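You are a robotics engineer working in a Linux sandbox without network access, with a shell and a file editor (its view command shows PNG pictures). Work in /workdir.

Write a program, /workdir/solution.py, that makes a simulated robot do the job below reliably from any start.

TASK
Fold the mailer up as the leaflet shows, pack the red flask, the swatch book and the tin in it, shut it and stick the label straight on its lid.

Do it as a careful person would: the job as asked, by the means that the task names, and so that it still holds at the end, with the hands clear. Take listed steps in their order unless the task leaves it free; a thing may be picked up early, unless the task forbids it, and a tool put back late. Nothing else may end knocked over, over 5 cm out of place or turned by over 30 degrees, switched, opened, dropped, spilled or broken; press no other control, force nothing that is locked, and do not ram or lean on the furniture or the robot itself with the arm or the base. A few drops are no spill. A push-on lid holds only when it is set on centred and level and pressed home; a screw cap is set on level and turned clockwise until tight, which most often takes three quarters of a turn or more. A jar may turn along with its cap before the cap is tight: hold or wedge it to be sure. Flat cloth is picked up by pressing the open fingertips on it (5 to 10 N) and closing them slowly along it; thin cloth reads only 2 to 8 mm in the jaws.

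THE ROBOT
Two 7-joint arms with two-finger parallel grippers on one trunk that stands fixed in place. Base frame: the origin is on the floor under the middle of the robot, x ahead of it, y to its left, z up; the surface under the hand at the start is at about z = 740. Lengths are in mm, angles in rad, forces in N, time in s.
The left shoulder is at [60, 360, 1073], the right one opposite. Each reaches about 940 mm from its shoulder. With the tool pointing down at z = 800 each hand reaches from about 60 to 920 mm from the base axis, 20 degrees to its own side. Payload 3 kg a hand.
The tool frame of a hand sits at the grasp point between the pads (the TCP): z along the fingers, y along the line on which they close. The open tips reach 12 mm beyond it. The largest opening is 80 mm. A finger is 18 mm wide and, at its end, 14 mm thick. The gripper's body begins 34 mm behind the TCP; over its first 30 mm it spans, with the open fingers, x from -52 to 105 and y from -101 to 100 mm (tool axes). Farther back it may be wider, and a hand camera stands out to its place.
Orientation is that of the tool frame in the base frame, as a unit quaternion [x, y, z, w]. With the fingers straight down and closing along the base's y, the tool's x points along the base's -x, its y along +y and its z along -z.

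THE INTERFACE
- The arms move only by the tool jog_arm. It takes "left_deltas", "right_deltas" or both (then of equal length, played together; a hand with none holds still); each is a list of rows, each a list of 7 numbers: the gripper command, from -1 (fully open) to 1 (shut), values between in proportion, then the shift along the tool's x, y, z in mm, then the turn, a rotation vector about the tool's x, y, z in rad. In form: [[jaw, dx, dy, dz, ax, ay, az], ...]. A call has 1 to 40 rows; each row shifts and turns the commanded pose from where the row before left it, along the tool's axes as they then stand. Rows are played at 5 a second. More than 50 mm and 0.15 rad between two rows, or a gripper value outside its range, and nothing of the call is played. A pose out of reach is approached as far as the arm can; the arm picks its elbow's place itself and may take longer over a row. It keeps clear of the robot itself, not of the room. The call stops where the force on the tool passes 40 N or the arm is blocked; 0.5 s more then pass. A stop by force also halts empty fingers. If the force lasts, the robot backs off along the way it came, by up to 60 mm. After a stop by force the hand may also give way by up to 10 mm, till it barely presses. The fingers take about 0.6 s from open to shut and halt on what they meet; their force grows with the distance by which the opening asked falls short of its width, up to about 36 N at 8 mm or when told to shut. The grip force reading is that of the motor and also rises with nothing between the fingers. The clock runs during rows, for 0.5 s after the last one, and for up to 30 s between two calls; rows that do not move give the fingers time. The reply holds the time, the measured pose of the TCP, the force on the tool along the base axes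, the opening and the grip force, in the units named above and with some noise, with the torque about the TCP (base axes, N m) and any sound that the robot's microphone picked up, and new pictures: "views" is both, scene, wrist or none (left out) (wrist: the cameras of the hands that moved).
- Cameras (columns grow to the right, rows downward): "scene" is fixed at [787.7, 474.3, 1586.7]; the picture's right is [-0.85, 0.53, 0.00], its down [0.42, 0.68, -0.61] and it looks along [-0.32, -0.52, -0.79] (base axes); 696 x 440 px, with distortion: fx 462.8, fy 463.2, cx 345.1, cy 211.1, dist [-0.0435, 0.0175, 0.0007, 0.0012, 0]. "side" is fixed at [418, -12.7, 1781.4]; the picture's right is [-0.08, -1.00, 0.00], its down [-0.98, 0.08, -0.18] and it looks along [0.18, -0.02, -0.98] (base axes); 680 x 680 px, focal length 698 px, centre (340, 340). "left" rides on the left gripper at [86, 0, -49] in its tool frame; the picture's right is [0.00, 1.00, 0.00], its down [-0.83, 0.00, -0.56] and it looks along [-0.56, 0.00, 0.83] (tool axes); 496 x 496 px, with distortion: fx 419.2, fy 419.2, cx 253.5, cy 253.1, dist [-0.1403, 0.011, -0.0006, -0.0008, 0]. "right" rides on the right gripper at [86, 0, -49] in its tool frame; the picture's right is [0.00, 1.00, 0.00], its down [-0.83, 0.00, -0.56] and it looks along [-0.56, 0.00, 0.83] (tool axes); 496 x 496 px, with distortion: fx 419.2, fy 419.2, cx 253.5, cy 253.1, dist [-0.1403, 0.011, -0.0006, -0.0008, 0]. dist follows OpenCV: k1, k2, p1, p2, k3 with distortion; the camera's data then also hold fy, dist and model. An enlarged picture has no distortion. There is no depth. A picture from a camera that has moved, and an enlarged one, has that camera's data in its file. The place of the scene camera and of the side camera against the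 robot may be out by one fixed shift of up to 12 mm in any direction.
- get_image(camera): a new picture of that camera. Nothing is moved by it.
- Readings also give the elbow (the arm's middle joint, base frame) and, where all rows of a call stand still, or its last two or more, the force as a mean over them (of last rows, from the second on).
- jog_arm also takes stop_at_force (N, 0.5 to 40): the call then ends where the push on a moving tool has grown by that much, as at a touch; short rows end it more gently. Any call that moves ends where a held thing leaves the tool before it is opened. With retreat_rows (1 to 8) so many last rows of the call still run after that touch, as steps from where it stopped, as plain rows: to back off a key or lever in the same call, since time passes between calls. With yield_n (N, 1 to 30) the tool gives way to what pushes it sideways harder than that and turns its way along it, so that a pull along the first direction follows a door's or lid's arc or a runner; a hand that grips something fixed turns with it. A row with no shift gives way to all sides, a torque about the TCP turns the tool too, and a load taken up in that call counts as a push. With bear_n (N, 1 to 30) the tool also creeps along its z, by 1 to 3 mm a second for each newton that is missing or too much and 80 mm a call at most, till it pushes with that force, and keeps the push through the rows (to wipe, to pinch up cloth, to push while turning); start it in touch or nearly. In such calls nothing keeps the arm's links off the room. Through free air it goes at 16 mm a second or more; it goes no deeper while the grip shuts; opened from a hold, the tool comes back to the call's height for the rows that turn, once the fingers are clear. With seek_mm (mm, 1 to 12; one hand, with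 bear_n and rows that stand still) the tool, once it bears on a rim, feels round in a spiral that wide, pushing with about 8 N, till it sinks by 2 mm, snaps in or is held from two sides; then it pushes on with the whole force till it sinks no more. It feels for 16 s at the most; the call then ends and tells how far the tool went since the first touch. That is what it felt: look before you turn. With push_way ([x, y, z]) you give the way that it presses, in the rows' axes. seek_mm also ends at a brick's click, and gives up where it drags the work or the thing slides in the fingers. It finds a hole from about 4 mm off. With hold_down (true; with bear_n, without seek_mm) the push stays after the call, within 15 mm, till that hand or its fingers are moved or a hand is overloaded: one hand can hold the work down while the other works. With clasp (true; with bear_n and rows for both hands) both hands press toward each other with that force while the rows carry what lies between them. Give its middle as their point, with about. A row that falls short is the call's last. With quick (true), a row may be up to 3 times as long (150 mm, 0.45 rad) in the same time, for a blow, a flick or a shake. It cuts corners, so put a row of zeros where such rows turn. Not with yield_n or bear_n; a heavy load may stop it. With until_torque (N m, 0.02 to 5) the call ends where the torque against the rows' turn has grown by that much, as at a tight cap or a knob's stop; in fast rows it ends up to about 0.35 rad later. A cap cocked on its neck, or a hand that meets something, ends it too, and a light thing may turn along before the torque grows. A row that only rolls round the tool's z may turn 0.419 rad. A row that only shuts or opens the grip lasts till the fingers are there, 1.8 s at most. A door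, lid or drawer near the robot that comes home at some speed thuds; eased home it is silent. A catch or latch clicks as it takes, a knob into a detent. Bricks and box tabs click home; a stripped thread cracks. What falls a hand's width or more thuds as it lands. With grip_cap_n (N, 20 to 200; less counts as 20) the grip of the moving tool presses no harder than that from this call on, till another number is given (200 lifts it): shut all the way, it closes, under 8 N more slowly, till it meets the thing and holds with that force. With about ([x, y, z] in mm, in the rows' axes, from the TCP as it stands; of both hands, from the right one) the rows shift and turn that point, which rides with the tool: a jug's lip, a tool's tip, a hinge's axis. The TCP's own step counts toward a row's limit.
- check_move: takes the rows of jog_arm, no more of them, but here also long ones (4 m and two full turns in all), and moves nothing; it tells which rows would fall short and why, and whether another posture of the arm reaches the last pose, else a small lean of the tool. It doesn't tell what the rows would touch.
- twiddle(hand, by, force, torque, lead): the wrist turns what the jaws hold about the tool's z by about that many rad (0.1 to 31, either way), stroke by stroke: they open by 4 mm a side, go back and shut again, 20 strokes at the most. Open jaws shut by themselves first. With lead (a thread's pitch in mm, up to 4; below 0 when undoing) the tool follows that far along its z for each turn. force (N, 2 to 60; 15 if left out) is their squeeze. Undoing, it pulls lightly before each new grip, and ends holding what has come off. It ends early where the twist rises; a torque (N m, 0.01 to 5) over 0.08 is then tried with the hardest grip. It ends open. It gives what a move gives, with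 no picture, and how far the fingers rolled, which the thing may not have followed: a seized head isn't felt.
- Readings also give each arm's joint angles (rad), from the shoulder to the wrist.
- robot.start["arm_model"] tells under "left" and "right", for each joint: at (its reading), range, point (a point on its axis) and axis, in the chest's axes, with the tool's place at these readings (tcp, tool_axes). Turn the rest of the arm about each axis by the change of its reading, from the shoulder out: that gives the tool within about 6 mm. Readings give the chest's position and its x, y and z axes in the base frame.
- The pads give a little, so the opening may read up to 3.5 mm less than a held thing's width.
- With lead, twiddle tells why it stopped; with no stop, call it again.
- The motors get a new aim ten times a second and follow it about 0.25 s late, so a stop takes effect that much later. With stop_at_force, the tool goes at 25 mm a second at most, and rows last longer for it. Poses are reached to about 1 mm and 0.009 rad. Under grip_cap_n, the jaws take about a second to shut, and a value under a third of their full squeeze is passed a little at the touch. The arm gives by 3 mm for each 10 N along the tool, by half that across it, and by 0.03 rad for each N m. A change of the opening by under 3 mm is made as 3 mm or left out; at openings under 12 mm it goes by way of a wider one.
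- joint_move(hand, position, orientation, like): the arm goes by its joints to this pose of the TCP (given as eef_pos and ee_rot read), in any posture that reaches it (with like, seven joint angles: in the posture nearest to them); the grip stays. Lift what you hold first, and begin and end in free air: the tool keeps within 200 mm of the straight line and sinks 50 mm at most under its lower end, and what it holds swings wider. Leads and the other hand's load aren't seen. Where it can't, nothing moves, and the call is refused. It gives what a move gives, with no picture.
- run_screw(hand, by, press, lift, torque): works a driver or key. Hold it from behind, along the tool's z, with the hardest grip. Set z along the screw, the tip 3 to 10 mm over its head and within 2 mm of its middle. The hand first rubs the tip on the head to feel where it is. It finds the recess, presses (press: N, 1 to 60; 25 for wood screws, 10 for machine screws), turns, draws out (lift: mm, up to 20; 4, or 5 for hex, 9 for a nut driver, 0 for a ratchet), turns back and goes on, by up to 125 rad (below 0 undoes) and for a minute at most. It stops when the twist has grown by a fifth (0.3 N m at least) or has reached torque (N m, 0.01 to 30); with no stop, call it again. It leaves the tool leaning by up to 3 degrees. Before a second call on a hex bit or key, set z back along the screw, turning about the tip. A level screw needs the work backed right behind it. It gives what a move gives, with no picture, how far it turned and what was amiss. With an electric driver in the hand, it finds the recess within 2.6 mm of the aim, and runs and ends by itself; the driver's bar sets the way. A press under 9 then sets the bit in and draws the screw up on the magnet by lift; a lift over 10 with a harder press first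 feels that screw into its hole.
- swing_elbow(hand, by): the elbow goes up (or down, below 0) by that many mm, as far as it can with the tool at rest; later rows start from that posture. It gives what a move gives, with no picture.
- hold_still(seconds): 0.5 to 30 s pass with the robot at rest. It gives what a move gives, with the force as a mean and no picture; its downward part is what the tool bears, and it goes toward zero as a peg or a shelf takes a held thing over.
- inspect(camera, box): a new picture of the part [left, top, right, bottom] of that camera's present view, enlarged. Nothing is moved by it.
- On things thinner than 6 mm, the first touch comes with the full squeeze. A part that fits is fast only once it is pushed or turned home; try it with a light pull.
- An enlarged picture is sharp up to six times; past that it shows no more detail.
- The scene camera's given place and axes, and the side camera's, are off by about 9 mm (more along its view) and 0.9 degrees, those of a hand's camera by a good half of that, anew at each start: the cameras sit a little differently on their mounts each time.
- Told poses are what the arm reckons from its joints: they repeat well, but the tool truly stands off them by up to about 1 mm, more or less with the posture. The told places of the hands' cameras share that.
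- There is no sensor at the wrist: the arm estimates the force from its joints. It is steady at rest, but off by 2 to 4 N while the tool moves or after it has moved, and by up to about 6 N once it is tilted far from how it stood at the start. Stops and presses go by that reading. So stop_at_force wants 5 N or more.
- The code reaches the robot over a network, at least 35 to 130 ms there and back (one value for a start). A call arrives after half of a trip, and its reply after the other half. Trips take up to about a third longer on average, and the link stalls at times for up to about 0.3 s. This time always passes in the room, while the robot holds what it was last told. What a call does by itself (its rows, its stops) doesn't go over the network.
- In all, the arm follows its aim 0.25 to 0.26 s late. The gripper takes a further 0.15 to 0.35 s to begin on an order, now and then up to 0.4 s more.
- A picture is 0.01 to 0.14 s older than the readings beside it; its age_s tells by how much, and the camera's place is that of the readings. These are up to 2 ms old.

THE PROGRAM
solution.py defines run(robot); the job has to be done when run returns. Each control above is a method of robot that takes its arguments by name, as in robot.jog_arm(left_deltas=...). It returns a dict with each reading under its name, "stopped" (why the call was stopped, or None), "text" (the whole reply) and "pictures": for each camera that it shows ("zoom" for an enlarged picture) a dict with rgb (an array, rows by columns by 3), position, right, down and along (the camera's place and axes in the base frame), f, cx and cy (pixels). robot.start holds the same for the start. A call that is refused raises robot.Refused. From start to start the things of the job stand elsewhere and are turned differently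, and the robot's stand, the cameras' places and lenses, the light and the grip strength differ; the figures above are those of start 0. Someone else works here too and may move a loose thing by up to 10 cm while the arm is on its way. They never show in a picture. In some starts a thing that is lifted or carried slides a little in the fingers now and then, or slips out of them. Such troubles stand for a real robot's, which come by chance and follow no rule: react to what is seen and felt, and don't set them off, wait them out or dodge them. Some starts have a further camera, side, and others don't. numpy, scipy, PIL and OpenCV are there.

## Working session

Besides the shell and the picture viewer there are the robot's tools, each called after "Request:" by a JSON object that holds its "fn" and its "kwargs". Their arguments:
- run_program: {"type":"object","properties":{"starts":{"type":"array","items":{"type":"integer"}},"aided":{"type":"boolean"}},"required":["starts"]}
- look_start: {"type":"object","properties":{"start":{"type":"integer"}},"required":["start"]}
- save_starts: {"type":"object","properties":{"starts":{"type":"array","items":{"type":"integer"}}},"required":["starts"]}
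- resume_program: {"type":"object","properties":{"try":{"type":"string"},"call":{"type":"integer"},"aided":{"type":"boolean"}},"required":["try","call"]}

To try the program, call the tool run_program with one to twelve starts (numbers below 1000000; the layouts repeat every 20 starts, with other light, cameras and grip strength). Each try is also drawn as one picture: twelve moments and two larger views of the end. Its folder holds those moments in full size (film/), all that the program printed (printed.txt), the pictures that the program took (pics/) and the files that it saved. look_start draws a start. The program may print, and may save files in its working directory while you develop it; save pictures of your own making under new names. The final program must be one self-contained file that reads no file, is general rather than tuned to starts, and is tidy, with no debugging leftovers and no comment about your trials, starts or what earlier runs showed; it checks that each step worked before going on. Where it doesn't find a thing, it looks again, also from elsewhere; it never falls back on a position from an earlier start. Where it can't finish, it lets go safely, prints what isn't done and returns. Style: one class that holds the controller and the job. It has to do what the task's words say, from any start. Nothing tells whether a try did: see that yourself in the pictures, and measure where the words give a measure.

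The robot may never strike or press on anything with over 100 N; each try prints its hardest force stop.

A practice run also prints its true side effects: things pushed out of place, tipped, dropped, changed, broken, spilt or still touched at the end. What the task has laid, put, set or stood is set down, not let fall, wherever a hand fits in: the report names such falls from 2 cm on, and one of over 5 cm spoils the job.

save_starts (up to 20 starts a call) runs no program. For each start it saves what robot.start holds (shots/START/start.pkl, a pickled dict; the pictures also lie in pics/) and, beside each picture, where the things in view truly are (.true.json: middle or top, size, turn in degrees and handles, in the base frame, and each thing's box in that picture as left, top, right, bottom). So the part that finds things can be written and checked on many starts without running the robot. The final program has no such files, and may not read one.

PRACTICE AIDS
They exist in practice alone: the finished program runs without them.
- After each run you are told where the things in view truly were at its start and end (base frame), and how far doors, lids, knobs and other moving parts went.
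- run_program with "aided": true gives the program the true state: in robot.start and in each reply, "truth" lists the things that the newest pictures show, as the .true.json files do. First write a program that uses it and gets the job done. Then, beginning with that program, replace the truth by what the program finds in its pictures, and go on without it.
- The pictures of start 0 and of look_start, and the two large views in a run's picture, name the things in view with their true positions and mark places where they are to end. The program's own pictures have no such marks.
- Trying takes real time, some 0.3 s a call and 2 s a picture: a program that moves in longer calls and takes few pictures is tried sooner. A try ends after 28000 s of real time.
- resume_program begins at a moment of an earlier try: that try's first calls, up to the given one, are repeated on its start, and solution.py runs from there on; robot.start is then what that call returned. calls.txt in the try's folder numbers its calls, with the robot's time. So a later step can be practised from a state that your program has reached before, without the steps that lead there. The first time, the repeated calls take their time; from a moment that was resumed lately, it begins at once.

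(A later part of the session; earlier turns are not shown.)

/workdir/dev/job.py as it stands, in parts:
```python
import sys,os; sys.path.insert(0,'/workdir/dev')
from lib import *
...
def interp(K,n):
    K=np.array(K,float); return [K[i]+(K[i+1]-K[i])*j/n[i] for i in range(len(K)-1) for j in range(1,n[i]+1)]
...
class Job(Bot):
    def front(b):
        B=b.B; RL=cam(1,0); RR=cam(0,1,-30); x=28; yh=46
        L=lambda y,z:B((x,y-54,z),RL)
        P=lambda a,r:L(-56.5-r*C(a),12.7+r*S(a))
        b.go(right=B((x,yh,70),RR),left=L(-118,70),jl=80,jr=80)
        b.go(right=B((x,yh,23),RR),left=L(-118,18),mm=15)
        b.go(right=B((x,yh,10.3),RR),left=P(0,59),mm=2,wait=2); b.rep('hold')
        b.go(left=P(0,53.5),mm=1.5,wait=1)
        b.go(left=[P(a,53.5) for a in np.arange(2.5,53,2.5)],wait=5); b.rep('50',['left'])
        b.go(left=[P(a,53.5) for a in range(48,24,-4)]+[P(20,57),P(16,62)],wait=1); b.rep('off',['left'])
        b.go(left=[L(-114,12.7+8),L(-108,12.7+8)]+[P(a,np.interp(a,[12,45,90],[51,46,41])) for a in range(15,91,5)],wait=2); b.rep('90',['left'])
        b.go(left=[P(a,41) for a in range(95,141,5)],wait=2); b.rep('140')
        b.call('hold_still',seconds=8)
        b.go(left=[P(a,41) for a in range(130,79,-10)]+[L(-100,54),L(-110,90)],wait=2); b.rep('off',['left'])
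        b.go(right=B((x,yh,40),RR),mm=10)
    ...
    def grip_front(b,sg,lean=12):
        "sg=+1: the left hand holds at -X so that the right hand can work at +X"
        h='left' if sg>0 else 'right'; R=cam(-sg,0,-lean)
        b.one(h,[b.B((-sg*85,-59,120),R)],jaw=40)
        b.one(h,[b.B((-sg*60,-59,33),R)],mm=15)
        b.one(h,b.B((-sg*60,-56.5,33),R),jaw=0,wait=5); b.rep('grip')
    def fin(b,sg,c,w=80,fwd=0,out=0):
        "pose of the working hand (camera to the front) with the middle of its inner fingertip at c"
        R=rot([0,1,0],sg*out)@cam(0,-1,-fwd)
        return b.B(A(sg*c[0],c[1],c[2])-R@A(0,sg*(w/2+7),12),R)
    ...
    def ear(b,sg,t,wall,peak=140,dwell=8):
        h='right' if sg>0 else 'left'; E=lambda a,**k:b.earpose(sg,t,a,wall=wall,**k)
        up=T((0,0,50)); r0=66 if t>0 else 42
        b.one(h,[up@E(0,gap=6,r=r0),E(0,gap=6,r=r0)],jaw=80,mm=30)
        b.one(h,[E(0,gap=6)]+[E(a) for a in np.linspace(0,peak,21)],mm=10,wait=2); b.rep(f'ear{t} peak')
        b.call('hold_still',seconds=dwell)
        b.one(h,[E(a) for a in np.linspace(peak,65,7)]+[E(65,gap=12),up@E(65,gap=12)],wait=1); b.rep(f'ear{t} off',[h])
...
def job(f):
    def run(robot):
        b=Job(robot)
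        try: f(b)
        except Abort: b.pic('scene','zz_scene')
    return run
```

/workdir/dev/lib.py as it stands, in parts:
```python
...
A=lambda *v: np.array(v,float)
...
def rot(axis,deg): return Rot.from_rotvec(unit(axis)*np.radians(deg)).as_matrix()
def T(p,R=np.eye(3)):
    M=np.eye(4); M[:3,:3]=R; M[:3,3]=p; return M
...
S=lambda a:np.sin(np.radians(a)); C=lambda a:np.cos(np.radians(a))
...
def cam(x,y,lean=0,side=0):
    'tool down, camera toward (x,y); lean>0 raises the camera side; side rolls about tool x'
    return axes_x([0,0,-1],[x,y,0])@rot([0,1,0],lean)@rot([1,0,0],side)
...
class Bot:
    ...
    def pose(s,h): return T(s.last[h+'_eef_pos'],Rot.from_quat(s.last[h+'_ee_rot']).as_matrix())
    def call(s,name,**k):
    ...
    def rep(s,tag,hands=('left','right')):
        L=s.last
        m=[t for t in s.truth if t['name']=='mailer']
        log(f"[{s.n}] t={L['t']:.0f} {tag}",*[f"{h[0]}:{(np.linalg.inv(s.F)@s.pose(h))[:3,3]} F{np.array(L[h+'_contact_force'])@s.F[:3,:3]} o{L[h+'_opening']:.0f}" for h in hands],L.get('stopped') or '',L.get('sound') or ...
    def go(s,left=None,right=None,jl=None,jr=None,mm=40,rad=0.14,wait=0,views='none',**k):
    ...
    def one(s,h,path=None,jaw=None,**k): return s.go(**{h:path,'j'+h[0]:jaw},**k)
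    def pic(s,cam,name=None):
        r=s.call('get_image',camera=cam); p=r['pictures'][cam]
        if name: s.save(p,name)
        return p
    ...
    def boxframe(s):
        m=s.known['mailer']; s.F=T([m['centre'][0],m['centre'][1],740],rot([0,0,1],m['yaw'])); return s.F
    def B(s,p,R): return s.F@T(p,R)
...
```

Request:
{"fn": "resume_program", "kwargs": {"try": "034_start18", "call": 25, "aided": true}}

```text
start 18: the program ran to its end; ended at 104 s after 7 calls; force stops 1, the hardest at 40 N; side effects: proof box is still touched; proof box flap is still touched; picture: runs/038_start18/film.png
truly, at the start (base frame, mm): mailer middle [542.0, 18.0, 742.0], turned -149.0 degrees; red flask middle [513.0, 276.0, 749.0], turned 25.0 degrees; mailer inside top [544.0, 15.0, 743.0], turned -149.0 degrees; swatch book middle [590.0, 340.0, 748.0], turned 2.0 degrees; tin middle [415.0, 385.0, 749.0], turned -53.0 degrees; label middle [451.0, -357.0, 815.0], turned -65.0 degrees; mailer tuck flap middle [667.0, -192.0, 741.0], turned to 0.0 degrees (shut 90.0, open 0.0); mailer lid middle [627.0, -125.0, 742.0], turned to 0.0 degrees (shut 90.0, open 0.0); mailer left lid wing middle [715.0, -74.0, 742.0], turned to 0.0 degrees (shut 90.0, open 0.0); mailer right lid wing middle [540.0, -178.0, 742.0], turned to -0.0 degrees (shut 90.0, open 0.0); mailer back wall middle [585.0, -54.0, 742.0], turned to -0.1 degrees (shut 90.0, open 0.0); mailer left front ear middle [598.0, 148.0, 742.0], turned to -0.0 degrees (shut 90.0, open 0.0); label feeder middle [491.0, -338.0, 777.0], turned -65.0 degrees; mailer left back ear middle [683.0, 6.0, 742.0], turned to -0.0 degrees (shut 90.0, open 0.0); mailer right back ear middle [486.0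, -112.0, 742.0], turned to -0.0 degrees (shut 90.0, open 0.0); mailer leaflet middle [882.0, 18.0, 873.0], turned -90.0 degrees
truly, at the end (base frame, mm): mailer middle [547.0, 17.0, 742.0], turned -149.0 degrees; red flask middle [513.0, 276.0, 749.0], turned 25.0 degrees; mailer inside top [549.0, 13.0, 743.0], turned -149.0 degrees; swatch book middle [590.0, 340.0, 748.0], turned 2.0 degrees; tin middle [415.0, 385.0, 749.0], turned -53.0 degrees; label middle [451.0, -357.0, 815.0], turned -65.0 degrees; mailer tuck flap middle [562.0, -9.0, 928.0], turned to 5.4 degrees (shut 90.0, open 0.0); mailer front wall middle [513.0, 73.0, 767.0], turned to 69.1 degrees (shut 90.0, open 0.0); mailer lid middle [567.0, -18.0, 850.0], turned to -5.4 degrees (shut 90.0, open 0.0); mailer back wall middle [573.0, -27.0, 769.0], turned to 101.3 degrees (shut 90.0, open 0.0); mailer right front ear middle [414.0, 15.0, 766.0], turned to -0.9 degrees (shut 90.0, open 0.0); mailer left front ear middle [611.0, 132.0, 766.0], turned to -0.9 degrees (shut 90.0, open 0.0); mailer right outer wall middle [443.0, -46.0, 742.0], turned to 0.0 degrees (shut 90.0, open 0.0); mailer left lid wing middle [655.0, 35.0, 851.0], turned to -0.0 degrees (shut 90.0, open 0.0); mailer left outer wall middle [651.0, 79.0, 742.0], turned to 0.1 degrees (shut 90.0, open 0.0); mailer right lid wing middle [480.0, -70.0, 851.0], turned to 0.0 degrees (shut 90.0, open 0.0)
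truly, parts that move: mailer tuck flap turns from 90 (shut) to 0 (open) degrees: 0 at the start, -1.1 to 5.7 on the way, 5.4 at the end; mailer lid turns from 90 (shut) to 0 (open) degrees: 0 at the start, -35 to 42.8 on the way, -5.4 at the end; mailer left lid wing turns from 90 (shut) to 0 (open) degrees: 0 at the start, 0 to 0 on the way, -0 at the end; mailer right lid wing turns from 90 (shut) to 0 (open) degrees: -0 at the start, -0 to -0 on the way, 0 at the end; mailer back wall turns from 90 (shut) to 0 (open) degrees: -0.1 at the start, -0.1 to 145.4 on the way, 101.3 at the end; mailer left front ear turns from 90 (shut) to 0 (open) degrees: -0 at the start, -5 to -0 on the way, -0.9 at the end; mailer left back ear turns from 90 (shut) to 0 (open) degrees: -0 at the start, -25.4 to -0 on the way, -11.3 at the end; mailer right back ear turns from 90 (shut) to 0 (open) degrees: -0 at the start, -25.4 to 0.1 on the way, -11.3 at the end
```

```bash
cd /workdir && dev/L 250
```

```text
/workdir/runs/038_start18
[5] t=102 grip l:[ -0.2 -35.   17.2] F[ 2.5 -6.9 34.2] o80 r:[ -0.7 106.9 182.4] F[0.5 1.1 0.4] o3   | bw=83 fw=70 l=-12 ([545.0, 17.0, 741.0], -149.0, 0)
  !! call 6 stopped in row 6 (right hand): the force on the tool passed its limit at 40 N (the readings are from after the stop) (hand on the other arm); the commanded pose is now the measured one
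[6] t=104 ABORT l:[ -0.8 -34.7  17.8] F[-2.5  0.1  4.6] o80 r:[ -1.7  32.4 188. ] F[3.8 3.7 4.1] o3   | bw=101 fw=69 l=-5 tf=5 ([547.0, 16.0, 742.0], -149.0, 0)
```

```bash
cd /workdir
cat > solution.py <<'E'
import sys,os; sys.path.insert(0,'/workdir/dev')
from job import *
@job
def run(b):
    b.boxframe(); B=b.B; RH=cam(0,-1,-24); RS=cam(0,-1,-32)
    def corner(y,h,lean=20):
        R=cam(0,1,-lean); return B(A(0,y,h)-R@A(-7,0,12),R)
    def P3(a): return corner(56.5+45*C(a)+1.5*S(a),1.5+45*S(a)-1.5*C(a),np.interp(a,[90,160],[28,24]))
    b.go(right=[P3(a) for a in range(85,126,5)],wait=2); b.rep('125')
    b.go(left=B((0,-36,24),RH),mm=5,wait=2); b.rep('let go')
    b.go(left=[B((0,-55,62),RS),B((0,-85,72),RS),B((0,-105,62),RS),B((0,-80,19),RS)],mm=15,wait=1); b.rep('hop')
    b.go(left=B((0,-73,17),RS),mm=3,wait=1); b.rep('stop')
    b.go(right=[P3(a) for a in range(128,156,3)],wait=2); b.rep('P3')
    b.call('hold_still',seconds=12); b.pic('scene','a2'); b.rep('dwell')
    b.go(right=[P3(x) for x in range(145,79,-10)]+[corner(150,46,28),corner(220,60,28)],wait=3); b.rep('off')
    b.go(left=[B((0,-110,62),RS),B((0,-110,130),RH)],right=corner(260,200,0)); b.rep('clear')
    b.go(right=T((500,-400,1050),cam(-1,0)))
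    b.boxframe(); b.grip_front(1)
    FB=T((540,70,740),rot([0,0,1],-90)); G=np.linalg.inv(b.F)@b.cmd['left']
    up=T((0,0,3))
    b.go(left=[up@b.cmd['left'],up@FB@G],mm=15,rad=.08); b.F=FB
    b.go(left=T((0,0,-3))@FB@G,mm=2,wait=2); b.pic('scene','a4'); b.rep('B')
E
```

```text
(no output)
```

Request:
{"fn": "resume_program", "kwargs": {"try": "034_start18", "call": 21, "aided": true}}

```text
start 18: the program ran to its end; ended at 78 s after 4 calls; force stops 1, the hardest at 40 N; side effects: proof box is still touched; proof box lid is still touched; picture: runs/039_start18/film.png
truly, at the start (base frame, mm): mailer middle [542.0, 18.0, 742.0], turned -149.0 degrees; red flask middle [513.0, 276.0, 749.0], turned 25.0 degrees; mailer inside top [544.0, 15.0, 743.0], turned -149.0 degrees; swatch book middle [590.0, 340.0, 748.0], turned 2.0 degrees; tin middle [415.0, 385.0, 749.0], turned -53.0 degrees; label middle [451.0, -357.0, 815.0], turned -65.0 degrees; mailer tuck flap middle [667.0, -192.0, 741.0], turned to 0.0 degrees (shut 90.0, open 0.0); mailer lid middle [627.0, -125.0, 742.0], turned to 0.0 degrees (shut 90.0, open 0.0); mailer left lid wing middle [715.0, -74.0, 742.0], turned to 0.0 degrees (shut 90.0, open 0.0); mailer right lid wing middle [540.0, -178.0, 742.0], turned to -0.0 degrees (shut 90.0, open 0.0); mailer back wall middle [585.0, -54.0, 742.0], turned to -0.1 degrees (shut 90.0, open 0.0); mailer left front ear middle [598.0, 148.0, 742.0], turned to -0.0 degrees (shut 90.0, open 0.0); label feeder middle [491.0, -338.0, 777.0], turned -65.0 degrees; mailer left back ear middle [683.0, 6.0, 742.0], turned to -0.0 degrees (shut 90.0, open 0.0); mailer right back ear middle [486.0, -112.0, 742.0], turned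 to -0.0 degrees (shut 90.0, open 0.0); mailer leaflet middle [882.0, 18.0, 873.0], turned -90.0 degrees
truly, at the end (base frame, mm): mailer middle [514.0, 70.0, 741.0], turned -149.0 degrees; red flask middle [513.0, 276.0, 749.0], turned 25.0 degrees; mailer inside top [516.0, 67.0, 743.0], turned -149.0 degrees; swatch book middle [590.0, 340.0, 748.0], turned 2.0 degrees; tin middle [415.0, 385.0, 749.0], turned -53.0 degrees; label middle [451.0, -357.0, 815.0], turned -65.0 degrees; mailer back wall middle [547.0, 15.0, 768.0], turned to 74.6 degrees (shut 90.0, open 0.0); mailer front wall middle [480.0, 126.0, 767.0], turned to 70.1 degrees (shut 90.0, open 0.0); mailer lid middle [553.0, 6.0, 849.0], turned to 11.6 degrees (shut 90.0, open 0.0); mailer right back ear middle [448.0, -44.0, 767.0], turned to 0.1 degrees (shut 90.0, open 0.0); mailer right front ear middle [382.0, 67.0, 766.0], turned to -1.0 degrees (shut 90.0, open 0.0); mailer right outer wall middle [410.0, 8.0, 742.0], turned to 0.1 degrees (shut 90.0, open 0.0); mailer right lid wing middle [465.0, -47.0, 851.0], turned to 0.0 degrees (shut 90.0, open 0.0); mailer left back ear middle [645.0, 75.0, 767.0], turned to 0.0 degrees (shut 90.0, open 0.0); mailer left lid wing middle [640.0, 58.0, 851.0], turned to -0.0 degrees (shut 90.0, open 0.0); mailer left front ear middle [578.0, 185.0, 766.0], turned to -1.0 degrees (shut 90.0, open 0.0)
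truly, parts that move: mailer tuck flap turns from 90 (shut) to 0 (open) degrees: 0 at the start, 0 to 5.7 on the way, 1.4 at the end; mailer lid turns from 90 (shut) to 0 (open) degrees: 0 at the start, -1.2 to 42.8 on the way, 11.6 at the end; mailer left lid wing turns from 90 (shut) to 0 (open) degrees: 0 at the start, 0 to 0 on the way, -0 at the end; mailer right lid wing turns from 90 (shut) to 0 (open) degrees: -0 at the start, -0 to -0 on the way, 0 at the end; mailer back wall turns from 90 (shut) to 0 (open) degrees: -0.1 at the start, -0.1 to 124.5 on the way, 74.6 at the end; mailer left front ear turns from 90 (shut) to 0 (open) degrees: -0 at the start, -5 to -0 on the way, -1 at the end; mailer left back ear turns from 90 (shut) to 0 (open) degrees: -0 at the start, -0 to -0 on the way, 0 at the end; mailer right back ear turns from 90 (shut) to 0 (open) degrees: -0 at the start, -0 to 0.1 on the way, 0.1 at the end
```

```bash
cd /workdir && dev/L 250
```

```text
/workdir/runs/039_start18
[1] t=74 125 l:[  0.  -35.7  17.3] F[ 2.5 -3.4 20.6] o80 r:[-0.5 44.8 47.7] F[0.7 8.5 1.8] o0   | bw=124 fw=70 lfe=-1 l=-1 rfe=-1 ([545.0, 17.0, 741.0], -149.0, 0)
[2] t=75 let go l:[  0.7 -36.5  17.7] F[ 1.  -1.8  7.3] o80 r:[-0.4 43.8 48.4] F[1.6 6.2 4.2] o0   | bw=124 fw=70 lfe=-1 l=-1 rfe=-1 ([544.0, 18.0, 741.0], -148.0, 0)
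  !! call 3 stopped in row 13 (left hand): the force on the tool passed its limit at 40 N (the readings are from after the stop); the commanded pose is now the measured one
[3] t=78 ABORT l:[  0.1 -81.6  18.2] F[ 0.8 -1.2  0.5] o80 r:[-0.1 42.3 46.6] F[ 0.1  1.1 -0.1] o0   | bw=75 fw=70 lfe=-1 l=12 rfe=-1 ([514.0, 70.0, 741.0], -149.0, 0)
```

```bash
cd /workdir
cat > solution.py <<'E'
import sys,os; sys.path.insert(0,'/workdir/dev')
from job import *
@job
def run(b):
    b.boxframe(); B=b.B; RH=cam(0,-1,-24); RS=cam(0,-1,-32)
    def corner(y,h,lean=20):
        R=cam(0,1,-lean); return B(A(0,y,h)-R@A(-7,0,12),R)
    def P3(a): return corner(56.5+45*C(a)+1.5*S(a),1.5+45*S(a)-1.5*C(a),np.interp(a,[90,160],[28,24]))
    b.go(right=[P3(a) for a in range(85,121,5)],wait=15); b.rep('120')
    b.go(right=[P3(a) for a in range(110,59,-10)],wait=2); b.rep('60')
    b.go(left=B((0,-36,24),RH),mm=5,wait=2); b.rep('let go')
    b.go(left=[B((0,-55,62),RS),B((0,-85,72),RS),B((0,-105,62),RS),B((0,-84,24),RS)],mm=15,wait=1); b.rep('hop')
    b.go(left=B((0,-73,17),RS),mm=3,wait=1); b.rep('stop')
    b.go(right=[P3(a) for a in range(65,101,5)],wait=2); b.rep('100')
    b.go(right=[P3(a) for a in range(105,126,5)],wait=2); b.rep('125')
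    b.go(right=[P3(a) for a in range(128,156,3)],wait=2); b.rep('P3')
    b.call('hold_still',seconds=12); b.pic('scene','a2'); b.rep('dwell')
    b.go(right=[P3(x) for x in range(145,79,-10)]+[corner(150,46,28),corner(220,60,28)],wait=3); b.rep('off')
    b.go(left=[B((0,-110,62),RS),B((0,-110,130),RH)],right=corner(260,200,0)); b.rep('clear')
    b.go(right=T((500,-400,1050),cam(-1,0)))
    b.boxframe(); b.grip_front(1)
    FB=T((540,70,740),rot([0,0,1],-90)); G=np.linalg.inv(b.F)@b.cmd['left']
    up=T((0,0,3))
    b.go(left=[up@b.cmd['left'],up@FB@G],mm=15,rad=.08); b.F=FB
    b.go(left=T((0,0,-3))@FB@G,mm=2,wait=2); b.pic('scene','a4'); b.rep('B')
E
```

```text
(no output)
```

Request:
{"fn": "resume_program", "kwargs": {"try": "034_start18", "call": 21, "aided": true}}

```text
start 18: the program ran to its end; ended at 84 s after 6 calls; force stops 1, the hardest at 48 N; side effects: proof box front is still touched; proof box lid is still touched; picture: runs/040_start18/film.png
truly, at the start (base frame, mm): mailer middle [542.0, 18.0, 742.0], turned -149.0 degrees; red flask middle [513.0, 276.0, 749.0], turned 25.0 degrees; mailer inside top [544.0, 15.0, 743.0], turned -149.0 degrees; swatch book middle [590.0, 340.0, 748.0], turned 2.0 degrees; tin middle [415.0, 385.0, 749.0], turned -53.0 degrees; label middle [451.0, -357.0, 815.0], turned -65.0 degrees; mailer tuck flap middle [667.0, -192.0, 741.0], turned to 0.0 degrees (shut 90.0, open 0.0); mailer lid middle [627.0, -125.0, 742.0], turned to 0.0 degrees (shut 90.0, open 0.0); mailer left lid wing middle [715.0, -74.0, 742.0], turned to 0.0 degrees (shut 90.0, open 0.0); mailer right lid wing middle [540.0, -178.0, 742.0], turned to -0.0 degrees (shut 90.0, open 0.0); mailer back wall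 middle [585.0, -54.0, 742.0], turned to -0.1 degrees (shut 90.0, open 0.0); mailer left front ear middle [598.0, 148.0, 742.0], turned to -0.0 degrees (shut 90.0, open 0.0); label feeder middle [491.0, -338.0, 777.0], turned -65.0 degrees; mailer left back ear middle [683.0, 6.0, 742.0], turned to -0.0 degrees (shut 90.0, open 0.0); mailer right back ear middle [486.0, -112.0, 742.0], turned to -0.0 degrees (shut 90.0, open 0.0); mailer leaflet middle [882.0, 18.0, 873.0], turned -90.0 degrees
truly, at the end (base frame, mm): mailer middle [535.0, 32.0, 744.0], turned -150.0 degrees; mailer inside top [537.0, 29.0, 746.0], turned -150.0 degrees; swatch book middle [590.0, 340.0, 748.0], turned 2.0 degrees; tin middle [415.0, 385.0, 749.0], turned -53.0 degrees; label middle [451.0, -357.0, 815.0], turned -65.0 degrees; mailer front wall middle [498.0, 94.0, 764.0], turned to 57.5 degrees (shut 90.0, open 0.0); mailer back wall middle [569.0, -25.0, 773.0], turned to 65.0 degrees (shut 90.0, open 0.0); mailer lid middle [577.0, -38.0, 853.0], turned to 17.0 degrees (shut 90.0, open 0.0); mailer left front ear middle [597.0, 152.0, 763.0], turned to -1.0 degrees (shut 90.0, open 0.0); mailer right front ear middle [400.0, 36.0, 763.0], turned to -1.0 degrees (shut 90.0, open 0.0); mailer left back ear middle [668.0, 33.0, 772.0], turned to 0.0 degrees (shut 90.0, open 0.0); mailer left lid wing middle [665.0, 13.0, 854.0], turned to -0.0 degrees (shut 90.0, open 0.0); mailer right back ear middle [470.0, -83.0, 772.0], turned to 0.1 degrees (shut 90.0, open 0.0); mailer right lid wing middle [489.0, -90.0, 854.0], turned to 0.0 degrees (shut 90.0, open 0.0); mailer left outer wall middle [639.0, 94.0, 745.0], turned to 0.8 degrees (shut 90.0, open 0.0); mailer right outer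 wall middle [431.0, -29.0, 745.0], turned to 0.8 degrees (shut 90.0, open 0.0)
truly, parts that move: mailer tuck flap turns from 90 (shut) to 0 (open) degrees: 0 at the start, 0 to 0 on the way, 0 at the end; mailer lid turns from 90 (shut) to 0 (open) degrees: 0 at the start, 0 to 21.1 on the way, 17 at the end; mailer left lid wing turns from 90 (shut) to 0 (open) degrees: 0 at the start, 0 to 0 on the way, -0 at the end; mailer right lid wing turns from 90 (shut) to 0 (open) degrees: -0 at the start, -0 to -0 on the way, 0 at the end; mailer back wall turns from 90 (shut) to 0 (open) degrees: -0.1 at the start, -0.1 to 119.8 on the way, 65 at the end; mailer left front ear turns from 90 (shut) to 0 (open) degrees: -0 at the start, -1 to -0 on the way, -1 at the end; mailer left back ear turns from 90 (shut) to 0 (open) degrees: -0 at the start, -0 to -0 on the way, 0 at the end; mailer right back ear turns from 90 (shut) to 0 (open) degrees: -0 at the start, -0 to 0.1 on the way, 0.1 at the end
```

```bash
cd /workdir && dev/L 250
```

```text
/workdir/runs/040_start18
[1] t=76 120 l:[  0.  -35.7  17.3] F[ 2.7 -3.5 20.5] o80 r:[-0.5 48.1 49.7] F[-2.3  7.7  0.8] o0   | bw=120 fw=70 lfe=-1 l=5 rfe=-1 ([545.0, 17.0, 741.0], -149.0, 0)
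[2] t=78 60 l:[  0.  -35.7  17.3] F[ 2.3 -3.1 20.7] o80 r:[-0.5 90.7 46.4] F[0.2 0.3 0.8] o0   | bw=78 fw=70 lfe=-1 l=17 rfe=-1 ([545.0, 17.0, 741.0], -149.0, 0)
[3] t=80 let go l:[ -0.  -35.6  17.5] F[0.2 0.6 6.9] o80 r:[-0.4 90.8 46.5] F[0. 0. 1.] o0   | bw=78 fw=70 lfe=-1 l=17 rfe=-1 ([545.0, 17.0, 741.0], -149.0, 0)
[4] t=83 hop l:[  0.6 -84.8  23.7] F[ 1.  -6.3 22.9] o80 r:[-0.3 90.4 46.7] F[1.6 0.7 1.5] o0   | bw=62 fw=55 lfe=-1 l=17 rfe=-1 ([531.0, 39.0, 743.0], -149.0, 2)
  !! call 5 stopped in row 6 (left hand): the force on the tool passed its limit at 48 N (the readings are from after the stop); the commanded pose is now the measured one
[5] t=84 ABORT l:[ -0.8 -76.1  24.3] F[ 1.5 -0.3  2.8] o80 r:[-0.4 91.1 46.3] F[ 1.6  0.5 -0.1] o0   | bw=65 fw=58 lfe=-1 l=17 rfe=-1 ([535.0, 32.0, 744.0], -150.0, 3)
```

```bash
cd /workdir && sed -i 's|b.go(left=\[B((0,-55,62),RS),B((0,-85,72),RS),B((0,-105,62),RS),B((0,-84,24),RS)\]|b.go(left=[B((0,-20,32),RH),B((0,-40,80),RH),B((0,-120,85),RS),B((0,-115,50),RS),B((0,-92,24),RS)]|; s|B((0,-73,17),RS)|B((0,-75,16),RS)|' solution.py && grep -n "hop\|stop" solution.py
```

```text
12:    b.go(left=[B((0,-20,32),RH),B((0,-40,80),RH),B((0,-120,85),RS),B((0,-115,50),RS),B((0,-92,24),RS)],mm=15,wait=1); b.rep('hop')
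13:    b.go(left=B((0,-75,16),RS),mm=3,wait=1); b.rep('stop')
```

Request:
{"fn": "resume_program", "kwargs": {"try": "034_start18", "call": 21, "aided": true}}

```text
start 18: the program ran to its end; ended at 86 s after 6 calls; force stops 1, the hardest at 40 N; side effects: proof box front is still touched; proof box lid is still touched; picture: runs/041_start18/film.png
truly, at the start (base frame, mm): mailer middle [542.0, 18.0, 742.0], turned -149.0 degrees; red flask middle [513.0, 276.0, 749.0], turned 25.0 degrees; mailer inside top [544.0, 15.0, 743.0], turned -149.0 degrees; swatch book middle [590.0, 340.0, 748.0], turned 2.0 degrees; tin middle [415.0, 385.0, 749.0], turned -53.0 degrees; label middle [451.0, -357.0, 815.0], turned -65.0 degrees; mailer tuck flap middle [667.0, -192.0, 741.0], turned to 0.0 degrees (shut 90.0, open 0.0); mailer lid middle [627.0, -125.0, 742.0], turned to 0.0 degrees (shut 90.0, open 0.0); mailer left lid wing middle [715.0, -74.0, 742.0], turned to 0.0 degrees (shut 90.0, open 0.0); mailer right lid wing middle [540.0, -178.0, 742.0], turned to -0.0 degrees (shut 90.0, open 0.0); mailer back wall middle [585.0, -54.0, 742.0], turned to -0.1 degrees (shut 90.0, open 0.0); mailer left front ear middle [598.0, 148.0, 742.0], turned to -0.0 degrees (shut 90.0, open 0.0); label feeder middle [491.0, -338.0, 777.0], turned -65.0 degrees; mailer left back ear middle [683.0, 6.0, 742.0], turned to -0.0 degrees (shut 90.0, open 0.0); mailer right back ear middle [486.0, -112.0, 742.0], turned to -0.0 degrees (shut 90.0, open 0.0); mailer leaflet middle [882.0, 18.0, 873.0], turned -90.0 degrees
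truly, at the end (base frame, mm): mailer middle [537.0, 29.0, 741.0], turned -149.0 degrees; mailer inside top [540.0, 25.0, 743.0], turned -149.0 degrees; swatch book middle [590.0, 340.0, 748.0], turned 2.0 degrees; tin middle [415.0, 385.0, 749.0], turned -53.0 degrees; label middle [451.0, -357.0, 815.0], turned -65.0 degrees; mailer front wall middle [503.0, 85.0, 767.0], turned to 70.1 degrees (shut 90.0, open 0.0); mailer back wall middle [572.0, -27.0, 768.0], turned to 71.2 degrees (shut 90.0, open 0.0); mailer lid middle [578.0, -37.0, 848.0], turned to 15.7 degrees (shut 90.0, open 0.0); mailer right front ear middle [405.0, 25.0, 766.0], turned to -1.0 degrees (shut 90.0, open 0.0); mailer left front ear middle [601.0, 145.0, 766.0], turned to -1.0 degrees (shut 90.0, open 0.0); mailer left back ear middle [669.0, 33.0, 766.0], turned to 0.0 degrees (shut 90.0, open 0.0); mailer right back ear middle [473.0, -86.0, 766.0], turned to 0.1 degrees (shut 90.0, open 0.0); mailer left lid wing middle [665.0, 16.0, 850.0], turned to -0.0 degrees (shut 90.0, open 0.0); mailer right lid wing middle [491.0, -91.0, 850.0], turned to 0.0 degrees (shut 90.0, open 0.0); mailer tuck flap middle [580.0, -41.0, 927.0], turned to -1.1 degrees (shut 90.0, open 0.0); mailer right outer wall middle [434.0, -34.0, 742.0], turned to 0.1 degrees (shut 90.0, open 0.0)
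truly, parts that move: mailer tuck flap turns from 90 (shut) to 0 (open) degrees: 0 at the start, -1.1 to 0 on the way, -1.1 at the end; mailer lid turns from 90 (shut) to 0 (open) degrees: 0 at the start, 0 to 21.1 on the way, 15.7 at the end; mailer left lid wing turns from 90 (shut) to 0 (open) degrees: 0 at the start, 0 to 0 on the way, -0 at the end; mailer right lid wing turns from 90 (shut) to 0 (open) degrees: -0 at the start, -0 to -0 on the way, 0 at the end; mailer back wall turns from 90 (shut) to 0 (open) degrees: -0.1 at the start, -0.1 to 121.1 on the way, 71.2 at the end; mailer left front ear turns from 90 (shut) to 0 (open) degrees: -0 at the start, -1 to -0 on the way, -1 at the end; mailer left back ear turns from 90 (shut) to 0 (open) degrees: -0 at the start, -0 to -0 on the way, 0 at the end; mailer right back ear turns from 90 (shut) to 0 (open) degrees: -0 at the start, -0 to 0.1 on the way, 0.1 at the end
```

```bash
cd /workdir && dev/L 250
```

```text
/workdir/runs/041_start18
[1] t=76 120 l:[ -0.  -35.8  17.3] F[ 2.2 -3.3 20.7] o80 r:[-0.6 47.1 49.2] F[0.2 6.9 2.3] o0   | bw=121 fw=70 lfe=-1 l=3 rfe=-1 ([545.0, 17.0, 741.0], -149.0, 0)
[2] t=78 60 l:[ -0.1 -35.7  17.3] F[ 2.3 -2.9 20.5] o80 r:[-0.5 90.  46.4] F[-0.3 -0.1  0.7] o0   | bw=79 fw=70 lfe=-1 l=15 rfe=-1 ([545.0, 17.0, 741.0], -149.0, 0)
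[3] t=80 let go l:[ -0.  -35.6  17.5] F[0.3 0.4 7.1] o80 r:[-0.8 90.1 46.4] F[-0.4 -0.5  1.1] o0   | bw=79 fw=70 lfe=-1 l=15 rfe=-1 ([545.0, 17.0, 741.0], -149.0, 0)
[4] t=84 hop l:[  1.3 -93.   15.1] F[ 1.  -0.8  1.7] o80 r:[-0.6 90.4 46.3] F[ 2.3  1.3 -0.1] o0   | bw=71 fw=70 lfe=-1 l=16 rfe=-1 tf=-1 ([537.0, 29.0, 741.0], -149.0, 0)
  !! call 5 stopped in row 4 (left hand): the force on the tool passed its limit at 40 N (the readings are from after the stop); the commanded pose is now the measured one
[5] t=85 ABORT l:[  0.9 -88.2  15.2] F[0.9 0.7 0.5] o80 r:[-0.7 90.6 46.1] F[ 1.3  1.2 -0.5] o0   | bw=71 fw=70 lfe=-1 l=16 rfe=-1 tf=-1 ([538.0, 29.0, 741.0], -149.0, 0)
```

```bash
cd /workdir && sed -i "s|b.go(left=B((0,-36,24),RH),mm=5,wait=2); b.rep('let go')|b.go(left=B((0,-30,34),RH),mm=5,wait=2); b.cmd['left']=b.pose('left'); b.rep('let go')|" solution.py
```

```text
(no output)
```

Request:
{"fn": "resume_program", "kwargs": {"try": "034_start18", "call": 21, "aided": true}}

```text
start 18: the program ran to its end; ended at 128 s after 19 calls; force stops 0; side effects: proof box front is still touched; picture: runs/042_start18/film.png
truly, at the start (base frame, mm): mailer middle [542.0, 18.0, 742.0], turned -149.0 degrees; red flask middle [513.0, 276.0, 749.0], turned 25.0 degrees; mailer inside top [544.0, 15.0, 743.0], turned -149.0 degrees; swatch book middle [590.0, 340.0, 748.0], turned 2.0 degrees; tin middle [415.0, 385.0, 749.0], turned -53.0 degrees; label middle [451.0, -357.0, 815.0], turned -65.0 degrees; mailer tuck flap middle [667.0, -192.0, 741.0], turned to 0.0 degrees (shut 90.0, open 0.0); mailer lid middle [627.0, -125.0, 742.0], turned to 0.0 degrees (shut 90.0, open 0.0); mailer left lid wing middle [715.0, -74.0, 742.0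], turned to 0.0 degrees (shut 90.0, open 0.0); mailer right lid wing middle [540.0, -178.0, 742.0], turned to -0.0 degrees (shut 90.0, open 0.0); mailer back wall middle [585.0, -54.0, 742.0], turned to -0.1 degrees (shut 90.0, open 0.0); mailer left front ear middle [598.0, 148.0, 742.0], turned to -0.0 degrees (shut 90.0, open 0.0); label feeder middle [491.0, -338.0, 777.0], turned -65.0 degrees; mailer left back ear middle [683.0, 6.0, 742.0], turned to -0.0 degrees (shut 90.0, open 0.0); mailer right back ear middle [486.0, -112.0, 742.0], turned to -0.0 degrees (shut 90.0, open 0.0); mailer leaflet middle [882.0, 18.0, 873.0], turned -90.0 degrees
truly, at the end (base frame, mm): mailer middle [540.0, 70.0, 741.0], turned -90.0 degrees; mailer inside top [544.0, 70.0, 743.0], turned -90.0 degrees; swatch book middle [590.0, 340.0, 748.0], turned 2.0 degrees; tin middle [415.0, 385.0, 749.0], turned -53.0 degrees; label middle [451.0, -357.0, 815.0], turned -65.0 degrees; mailer front wall middle [483.0, 70.0, 769.0], turned to 89.6 degrees (shut 90.0, open 0.0); mailer left outer wall middle [540.0, 191.0, 742.0], turned to 0.2 degrees (shut 90.0, open 0.0); mailer left wall top middle [540.0, 221.0, 742.0], turned to 0.0 degrees (shut 90.0, open 0.0); mailer left back ear middle [601.0, 184.0, 767.0], turned to -1.1 degrees (shut 90.0, open 0.0); mailer back wall middle [601.0, 70.0, 769.0], turned to 81.0 degrees (shut 90.0, open 0.0); mailer left inner wall middle [540.0, 252.0, 742.0], turned to -0.0 degrees (shut 90.0, open 0.0); mailer left lid wing middle [613.0, 172.0, 851.0], turned to 0.0 degrees (shut 90.0, open 0.0); mailer lid middle [613.0, 70.0, 850.0], turned to 0.9 degrees (shut 90.0, open 0.0); mailer right front ear middle [483.0, -45.0, 768.0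], turned to -0.9 degrees (shut 90.0, open 0.0); mailer right outer wall middle [540.0, -51.0, 742.0], turned to 0.1 degrees (shut 90.0, open 0.0); mailer right back ear middle [601.0, -45.0, 767.0], turned to -1.1 degrees (shut 90.0, open 0.0)
truly, parts that move: mailer tuck flap turns from 90 (shut) to 0 (open) degrees: 0 at the start, -1.6 to 0 on the way, -1.4 at the end; mailer lid turns from 90 (shut) to 0 (open) degrees: 0 at the start, -8.3 to 21.1 on the way, 0.9 at the end; mailer left lid wing turns from 90 (shut) to 0 (open) degrees: 0 at the start, 0 to 0 on the way, 0 at the end; mailer right lid wing turns from 90 (shut) to 0 (open) degrees: -0 at the start, -0 to -0 on the way, 0 at the end; mailer back wall turns from 90 (shut) to 0 (open) degrees: -0.1 at the start, -0.1 to 143.1 on the way, 81 at the end; mailer left front ear turns from 90 (shut) to 0 (open) degrees: -0 at the start, -1 to -0 on the way, -0.9 at the end; mailer left back ear turns from 90 (shut) to 0 (open) degrees: -0 at the start, -14.7 to -0 on the way, -1.1 at the end; mailer right back ear turns from 90 (shut) to 0 (open) degrees: -0 at the start, -14.7 to 0.1 on the way, -1.1 at the end
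```

```bash
cd /workdir && dev/L 250
```

```text
/workdir/runs/042_start18
[1] t=76 120 l:[  0.  -35.7  17.3] F[ 2.7 -3.5 20.5] o80 r:[-0.5 48.1 49.7] F[-2.3  7.7  0.8] o0   | bw=120 fw=70 lfe=-1 l=5 rfe=-1 ([545.0, 17.0, 741.0], -149.0, 0)
[2] t=78 60 l:[  0.  -35.7  17.3] F[ 2.4 -2.8 20.6] o80 r:[-0.4 90.1 46.8] F[0.3 0.4 0.8] o0   | bw=78 fw=70 lfe=-1 l=17 rfe=-1 ([545.0, 17.0, 741.0], -149.0, 0)
[3] t=80 let go l:[  0.6 -30.6  24.7] F[ 1.  -0.3 -1.4] o80 r:[-0.7 90.1 46.7] F[0.1 0.2 0.9] o0   | bw=74 fw=70 lfe=-1 l=18 rfe=-1 ([541.0, 22.0, 741.0], -149.0, 0)
[4] t=84 hop l:[ -0.4 -92.1  23.8] F[ 0.2 -1.  -0.2] o80 r:[-0.5 90.7 46.6] F[ 1.6 -0.6 -0.1] o0   | bw=70 fw=70 lfe=-1 l=18 rfe=-1 ([537.0, 29.0, 742.0], -149.0, 0)
[5] t=86 stop l:[ -0.1 -74.7  15.8] F[ 0.5 -1.   0.5] o80 r:[-0.6 90.6 46.6] F[ 1.8 -0.1 -0.3] o0   | bw=77 fw=71 lfe=-1 l=18 rfe=-1 ([545.0, 17.0, 742.0], -149.0, 0)
[6] t=89 100 l:[ -0.3 -75.1  15.9] F[ 0.6 -2.9  0.1] o80 r:[-0.6 61.1 53.2] F[1.9 4.  0.7] o0   | bw=101 fw=78 lfe=-1 l=18 rfe=-1 ([544.0, 18.0, 745.0], -149.0, 4)
[7] t=91 125 l:[  0.  -75.7  15.9] F[ 0.9 -4.6  0.3] o80 r:[-0.3 43.7 47.4] F[1.1 7.  1.8] o0   | bw=125 fw=86 lfe=-1 l=14 rfe=-1 ([543.0, 19.0, 745.0], -149.0, 4)
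[8] t=94 P3 l:[ -0.7 -77.1  16.1] F[-0.2 -8.4  1.3] o80 r:[-1.5 31.6 35.1] F[ 3.1 11.7 11.5] o0   | bw=140 fw=107 lbe=-7 l=-4 rbe=-6 tf=-2 ([541.0, 24.0, 741.0], -149.0, 0)
[10] t=107 dwell l:[ -0.7 -77.1  16.1] F[-0.2 -8.6  1.4] o80 r:[-1.8 30.5 33.8] F[0.5 9.2 9.3] o0   | bw=143 fw=108 lbe=-15 l=-8 rbe=-15 tf=-2 ([541.0, 24.0, 741.0], -149.0, 0)
[11] t=110 off l:[ -0.2 -74.8  16. ] F[0.  0.2 0.1] o80 r:[ -0.8 230.3  66.8] F[0.9 0.4 0.7] o0   | bw=84 fw=81 lbe=-1 rbe=-1 ([544.0, 18.0, 741.0], -149.0, 0)
[12] t=112 clear l:[   0.2 -109.9  129.9] F[ 1.4  0.3 -1.1] o80 r:[ -1.3 265.  212.2] F[1.  1.1 0.3] o0   | bw=84 fw=81 tf=-1 ([544.0, 18.0, 741.0], -149.0, 0)
[16] t=123 grip l:[-60.  -56.4  32.8] F[-0.3 -0.4  0.2] o3 r:[251.1 333.8 310.6] F[ 2.8  0.3 -1.3] o0   | bw=82 fw=90 lbe=-1 rbe=-1 ([544.0, 18.0, 742.0], -149.0, 0)
[19] t=128 B l:[-59.2 -55.7  32.7] F[-2.  -1.4  8.3] o3 r:[467.5 -39.4 310.7] F[ 2.2 -2.1  0.4] o0   | bw=81 fw=90 lbe=-1 rbe=-1 ([540.0, 70.0, 741.0], -90.0, 0)
```

```bash
cd /workdir
cat > solution.py <<'E'
import sys,os; sys.path.insert(0,'/workdir/dev')
from job import *
@job
def run(b):
    b.boxframe(); b.jaw['left']=1; h='right'; sg=1; y=0; b.strict=False
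    b.rep('start')
    b.one(h,b.fin(sg,(80.5,y,22),18),jaw=18,wait=3); b.rep('18')
    for z in (18,15,13,11,9,7,5,3):
        b.one(h,b.fin(sg,(76,y,z),14),mm=1,wait=4); b.rep(f'z{z}')
    b.one(h,b.fin(sg,(76,y,9),14),mm=2,wait=1)
    b.one(h,b.fin(sg,(82.5,y,9),0),jaw=0,wait=6); b.rep('pinch')
    b.one(h,b.fin(sg,(82.5,y,5),0),mm=1,wait=4); b.rep('pinch5')
    b.one(h,jaw=40,wait=4); b.rep('open'); b.one(h,b.fin(sg,(70,y,110),40)); b.pic('scene','a3'); b.rep('done')
E
```

```text
(no output)
```

Request:
{"fn": "resume_program", "kwargs": {"try": "036_start18", "call": 63, "aided": true}}

```text
start 18: the program ran to its end; ended at 217 s after 15 calls; force stops 1, the hardest at 43 N; side effects: proof box front is still touched; picture: runs/043_start18/film.png
truly, at the start (base frame, mm): mailer middle [542.0, 18.0, 742.0], turned -149.0 degrees; red flask middle [513.0, 276.0, 749.0], turned 25.0 degrees; mailer inside top [544.0, 15.0, 743.0], turned -149.0 degrees; swatch book middle [590.0, 340.0, 748.0], turned 2.0 degrees; tin middle [415.0, 385.0, 749.0], turned -53.0 degrees; label middle [451.0, -357.0, 815.0], turned -65.0 degrees; mailer tuck flap middle [667.0, -192.0, 741.0], turned to 0.0 degrees (shut 90.0, open 0.0); mailer lid middle [627.0, -125.0, 742.0], turned to 0.0 degrees (shut 90.0, open 0.0); mailer left lid wing middle [715.0, -74.0, 742.0], turned to 0.0 degrees (shut 90.0, open 0.0); mailer right lid wing middle [540.0, -178.0, 742.0], turned to -0.0 degrees (shut 90.0, open 0.0); mailer back wall middle [585.0, -54.0, 742.0], turned to -0.1 degrees (shut 90.0, open 0.0); mailer left front ear middle [598.0, 148.0, 742.0], turned to -0.0 degrees (shut 90.0, open 0.0); label feeder middle [491.0, -338.0, 777.0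], turned -65.0 degrees; mailer left back ear middle [683.0, 6.0, 742.0], turned to -0.0 degrees (shut 90.0, open 0.0); mailer right back ear middle [486.0, -112.0, 742.0], turned to -0.0 degrees (shut 90.0, open 0.0); mailer leaflet middle [882.0, 18.0, 873.0], turned -90.0 degrees
truly, at the end (base frame, mm): mailer middle [541.0, 70.0, 742.0], turned -90.0 degrees; mailer inside top [545.0, 70.0, 743.0], turned -90.0 degrees; swatch book middle [590.0, 340.0, 748.0], turned 2.0 degrees; tin middle [415.0, 385.0, 749.0], turned -53.0 degrees; label middle [451.0, -357.0, 815.0], turned -65.0 degrees; mailer left front ear middle [484.0, 184.0, 768.0], turned to -0.8 degrees (shut 90.0, open 0.0); mailer front wall middle [484.0, 70.0, 769.0], turned to 89.3 degrees (shut 90.0, open 0.0); mailer right inner wall middle [541.0, -33.0, 802.0], turned to 61.9 degrees (shut 90.0, open 0.0); mailer right wall top middle [542.0, -58.0, 788.0], turned to 44.0 degrees (shut 90.0, open 0.0); mailer right lid wing middle [625.0, -32.0, 849.0], turned to -0.7 degrees (shut 90.0, open 0.0); mailer left outer wall middle [541.0, 191.0, 742.0], turned to 0.2 degrees (shut 90.0, open 0.0); mailer right back ear middle [577.0, -24.0, 771.0], turned to 80.3 degrees (shut 90.0, open 0.0); mailer right front ear middle [509.0, -22.0, 768.0], turned to 86.1 degrees (shut 90.0, open 0.0); mailer right outer wall middle [541.0, -41.0, 763.0], turned to 51.0 degrees (shut 90.0, open 0.0); mailer lid middle [624.0, 70.0, 848.0], turned to -12.1 degrees (shut 90.0, open 0.0); mailer back wall middle [602.0, 70.0, 769.0], turned to 82.1 degrees (shut 90.0, open 0.0)
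truly, parts that move: mailer tuck flap turns from 90 (shut) to 0 (open) degrees: 0 at the start, 0 to 0 on the way, 0 at the end; mailer lid turns from 90 (shut) to 0 (open) degrees: 0 at the start, -12.1 to 0 on the way, -12.1 at the end; mailer left lid wing turns from 90 (shut) to 0 (open) degrees: 0 at the start, 0 to 0 on the way, -0 at the end; mailer right lid wing turns from 90 (shut) to 0 (open) degrees: -0 at the start, -0.8 to -0 on the way, -0.7 at the end; mailer back wall turns from 90 (shut) to 0 (open) degrees: -0.1 at the start, -0.1 to 82.8 on the way, 82.1 at the end; mailer left front ear turns from 90 (shut) to 0 (open) degrees: -0 at the start, -0.9 to -0 on the way, -0.8 at the end; mailer left back ear turns from 90 (shut) to 0 (open) degrees: -0 at the start, -0 to -0 on the way, -0 at the end; mailer right back ear turns from 90 (shut) to 0 (open) degrees: -0 at the start, -0 to 97.6 on the way, 80.3 at the end
```

```bash
cd /workdir && dev/L 250
```

```text
/workdir/runs/043_start18
[0] t=192 start l:[-58.  -56.   29.5] F[-0.7 -0.5 14.2] o3 r:[83.8 -1.1 37.8] F[-0.1 -1.4  4.6] o24   | bw=81 fw=90 rbe=90 rfe=90 riw=90 row=89 rwt=66 ([541.0, 72.0, 741.0], -90.0, 0)
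[1] t=193 18 l:[-56.2 -55.9  29.7] F[ 3.5  0.8 13.1] o3 r:[94.2 -1.5 33.6] F[-5.  -2.7  1.2] o19   | bw=81 fw=90 rbe=90 rfe=90 riw=107 row=90 rwt=67 ([541.0, 69.0, 741.0], -90.0, 0)
[2] t=196 z18 l:[-56.3 -56.   29.6] F[ 3.   0.4 12.8] o3 r:[90.3  0.8 29.3] F[ 1.1 -1.1 -0.2] o18   | bw=82 fw=89 rbe=89 rfe=90 riw=105 row=89 rwt=65 ([541.0, 69.0, 742.0], -90.0, 0)
[3] t=198 z15 l:[-56.3 -56.   29.6] F[ 2.8  0.3 13.1] o3 r:[89.9  0.5 27. ] F[-0.5 -0.7  1.7] o18   | bw=82 fw=89 rbe=89 rfe=90 riw=105 row=89 rwt=65 ([541.0, 69.0, 742.0], -90.0, 0)
[4] t=200 z13 l:[-56.4 -56.   29.6] F[ 2.6  0.4 13.1] o3 r:[89.9  0.5 26.7] F[-1.5 -0.3  4.2] o18   | bw=82 fw=89 rbe=89 rfe=90 riw=105 row=89 rwt=65 ([541.0, 69.0, 741.0], -90.0, 0)
[5] t=202 z11 l:[-56.4 -56.1  29.6] F[ 2.9  0.7 12.7] o3 r:[89.7  0.8 26.2] F[-0.3 -2.4  8.3] o18   | bw=82 fw=89 rbe=89 rfe=90 riw=101 row=89 rwt=69 ([541.0, 69.0, 741.0], -90.0, 0)
[6] t=204 z9 l:[-56.4 -56.1  29.6] F[ 2.3  0.9 12.5] o3 r:[89.3  1.  25.5] F[ 0.4 -3.6 11.9] o18   | bw=82 fw=89 rbe=89 rfe=89 riw=96 row=89 rwt=74 ([541.0, 69.0, 741.0], -90.0, 0)
[7] t=205 z7 l:[-56.5 -56.1  29.6] F[ 2.2  1.  13. ] o3 r:[89.2  1.1 25.2] F[ 1.7 -5.6 15. ] o18   | bw=83 fw=89 rbe=89 rfe=89 riw=94 row=89 rwt=76 ([541.0, 70.0, 741.0], -90.0, 0)
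[8] t=207 z5 l:[-56.5 -56.1  29.6] F[ 2.5  1.3 12.4] o3 r:[89.1  1.2 25.2] F[ 1.1 -5.4 19. ] o18   | bw=83 fw=89 rbe=89 rfe=89 riw=94 row=89 rwt=76 ([541.0, 70.0, 741.0], -90.0, 0)
  ?? off right 10.3 ["right joints allow a turn about the tool's z of: [2.094, -4.887]"]
[9] t=209 z3 l:[-56.5 -56.1  29.6] F[ 2.6  1.3 12.1] o3 r:[89.   1.3 25.2] F[ 2.  -6.9 23.4] o18   | bw=83 fw=89 rbe=89 rfe=89 riw=94 row=89 rwt=76 ([541.0, 70.0, 741.0], -90.0, 0)
[11] t=213 pinch l:[-56.6 -56.1  29.6] F[ 2.8  2.6 10.3] o3 r:[89.   1.5 25.1] F[ 2.5 -6.3 29.1] o17   | bw=83 fw=89 rbe=89 rfe=89 riw=94 row=89 rwt=76 ([541.0, 70.0, 741.0], -90.0, 0)
  !! call 12 stopped in row 5 (right hand): the force on the tool passed its limit at 43 N (the readings are from after the stop); the commanded pose is now the measured one
[12] t=214 pinch5 l:[-58.2 -55.5  29.6] F[-3.6  0.3  1.3] o3 r:[90.4  3.2 26.1] F[4.6 0.2 3.1] o9   | bw=83 fw=89 rbe=90 rfe=90 riw=112 row=90 rwt=68 ([542.0, 72.0, 742.0], -89.0, 0)
[13] t=216 open l:[-58.  -55.7  29.6] F[-2.7  0.   3.4] o3 r:[88.7  2.6 25.8] F[ 2.8 -0.1  4. ] o40   | bw=83 fw=89 rbe=90 rfe=90 riw=90 row=90 rwt=69 ([542.0, 72.0, 741.0], -89.0, 0)
[15] t=217 done l:[-56.9 -56.1  29.7] F[-0.6 -0.7  3.1] o3 r:[ 95.8  -1.  120.1] F[ 1.5 -2.8 -0.8] o40   | bw=82 fw=89 l=-12 rbe=80 rfe=86 riw=62 row=51 rwt=44 ([541.0, 70.0, 741.0], -90.0, 0)
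```

```bash
cd /workdir
python - <<'E'
s=open('dev/job.py').read()
s=s.replace("    def fin(b","""    def sync(b,h): b.cmd[h]=b.pose(h)
    def letgo(b,h,sg):
        b.one(h,jaw=40,wait=3); b.one(h,T((0,0,15))@b.cmd[h],wait=1); b.sync(h)
        b.one(h,T((0,0,70))@b.cmd[h])
    def fin(b""")
open('dev/job.py','w').write(s)
E
cat > solution.py <<'E'
import sys,os; sys.path.insert(0,'/workdir/dev')
from job import *
@job
def run(b):
    b.boxframe(); b.jaw['left']=1; B=b.B
    b.go(right=B((150,-60,200),cam(1,0,-12)))
    b.grip_front(-1); b.go(right=T((0,0,-3))@b.cmd['right'],mm=1)
    b.letgo('left',1)
    b.go(left=b.fin(-1,(150,-100,150)))
    b.ear(-1,-1,90,peak=145); b.ear(-1,1,80,peak=148)
    b.boxframe(); b.pic('scene','a0')
    def P(dy,z,pitch,x=-78,lean=0):
        "palm point 90 behind the jaws at (x, 33.5+dy, z)"
        R=rot([1,0,0],-pitch)@cam(-1,0,-lean); k=np.sign(R[1,1])
        return B(A(x,33.5+dy,z)-R@A(0,90*k,-34),R)
    b.go(left=[B((-110,-60,150),cam(-1,0)),P(0,120,4)],jl=50)
    b.go(left=P(12,64,4),mm=15,wait=1); b.sync('left'); b.rep('over')
    for k in [(12,59,4),(11,57,4),(8,55,4),(4,53.5,4),(0,52.5,4),(0,52,2)]:
        b.go(left=P(*k),mm=1.5,wait=2); b.rep(str(k))
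    b.go(jl=0,wait=5); b.rep('grip'); b.pic('scene','a1')
    b.letgo('right',-1); b.rep('free')
E
```

```text
(no output)
```

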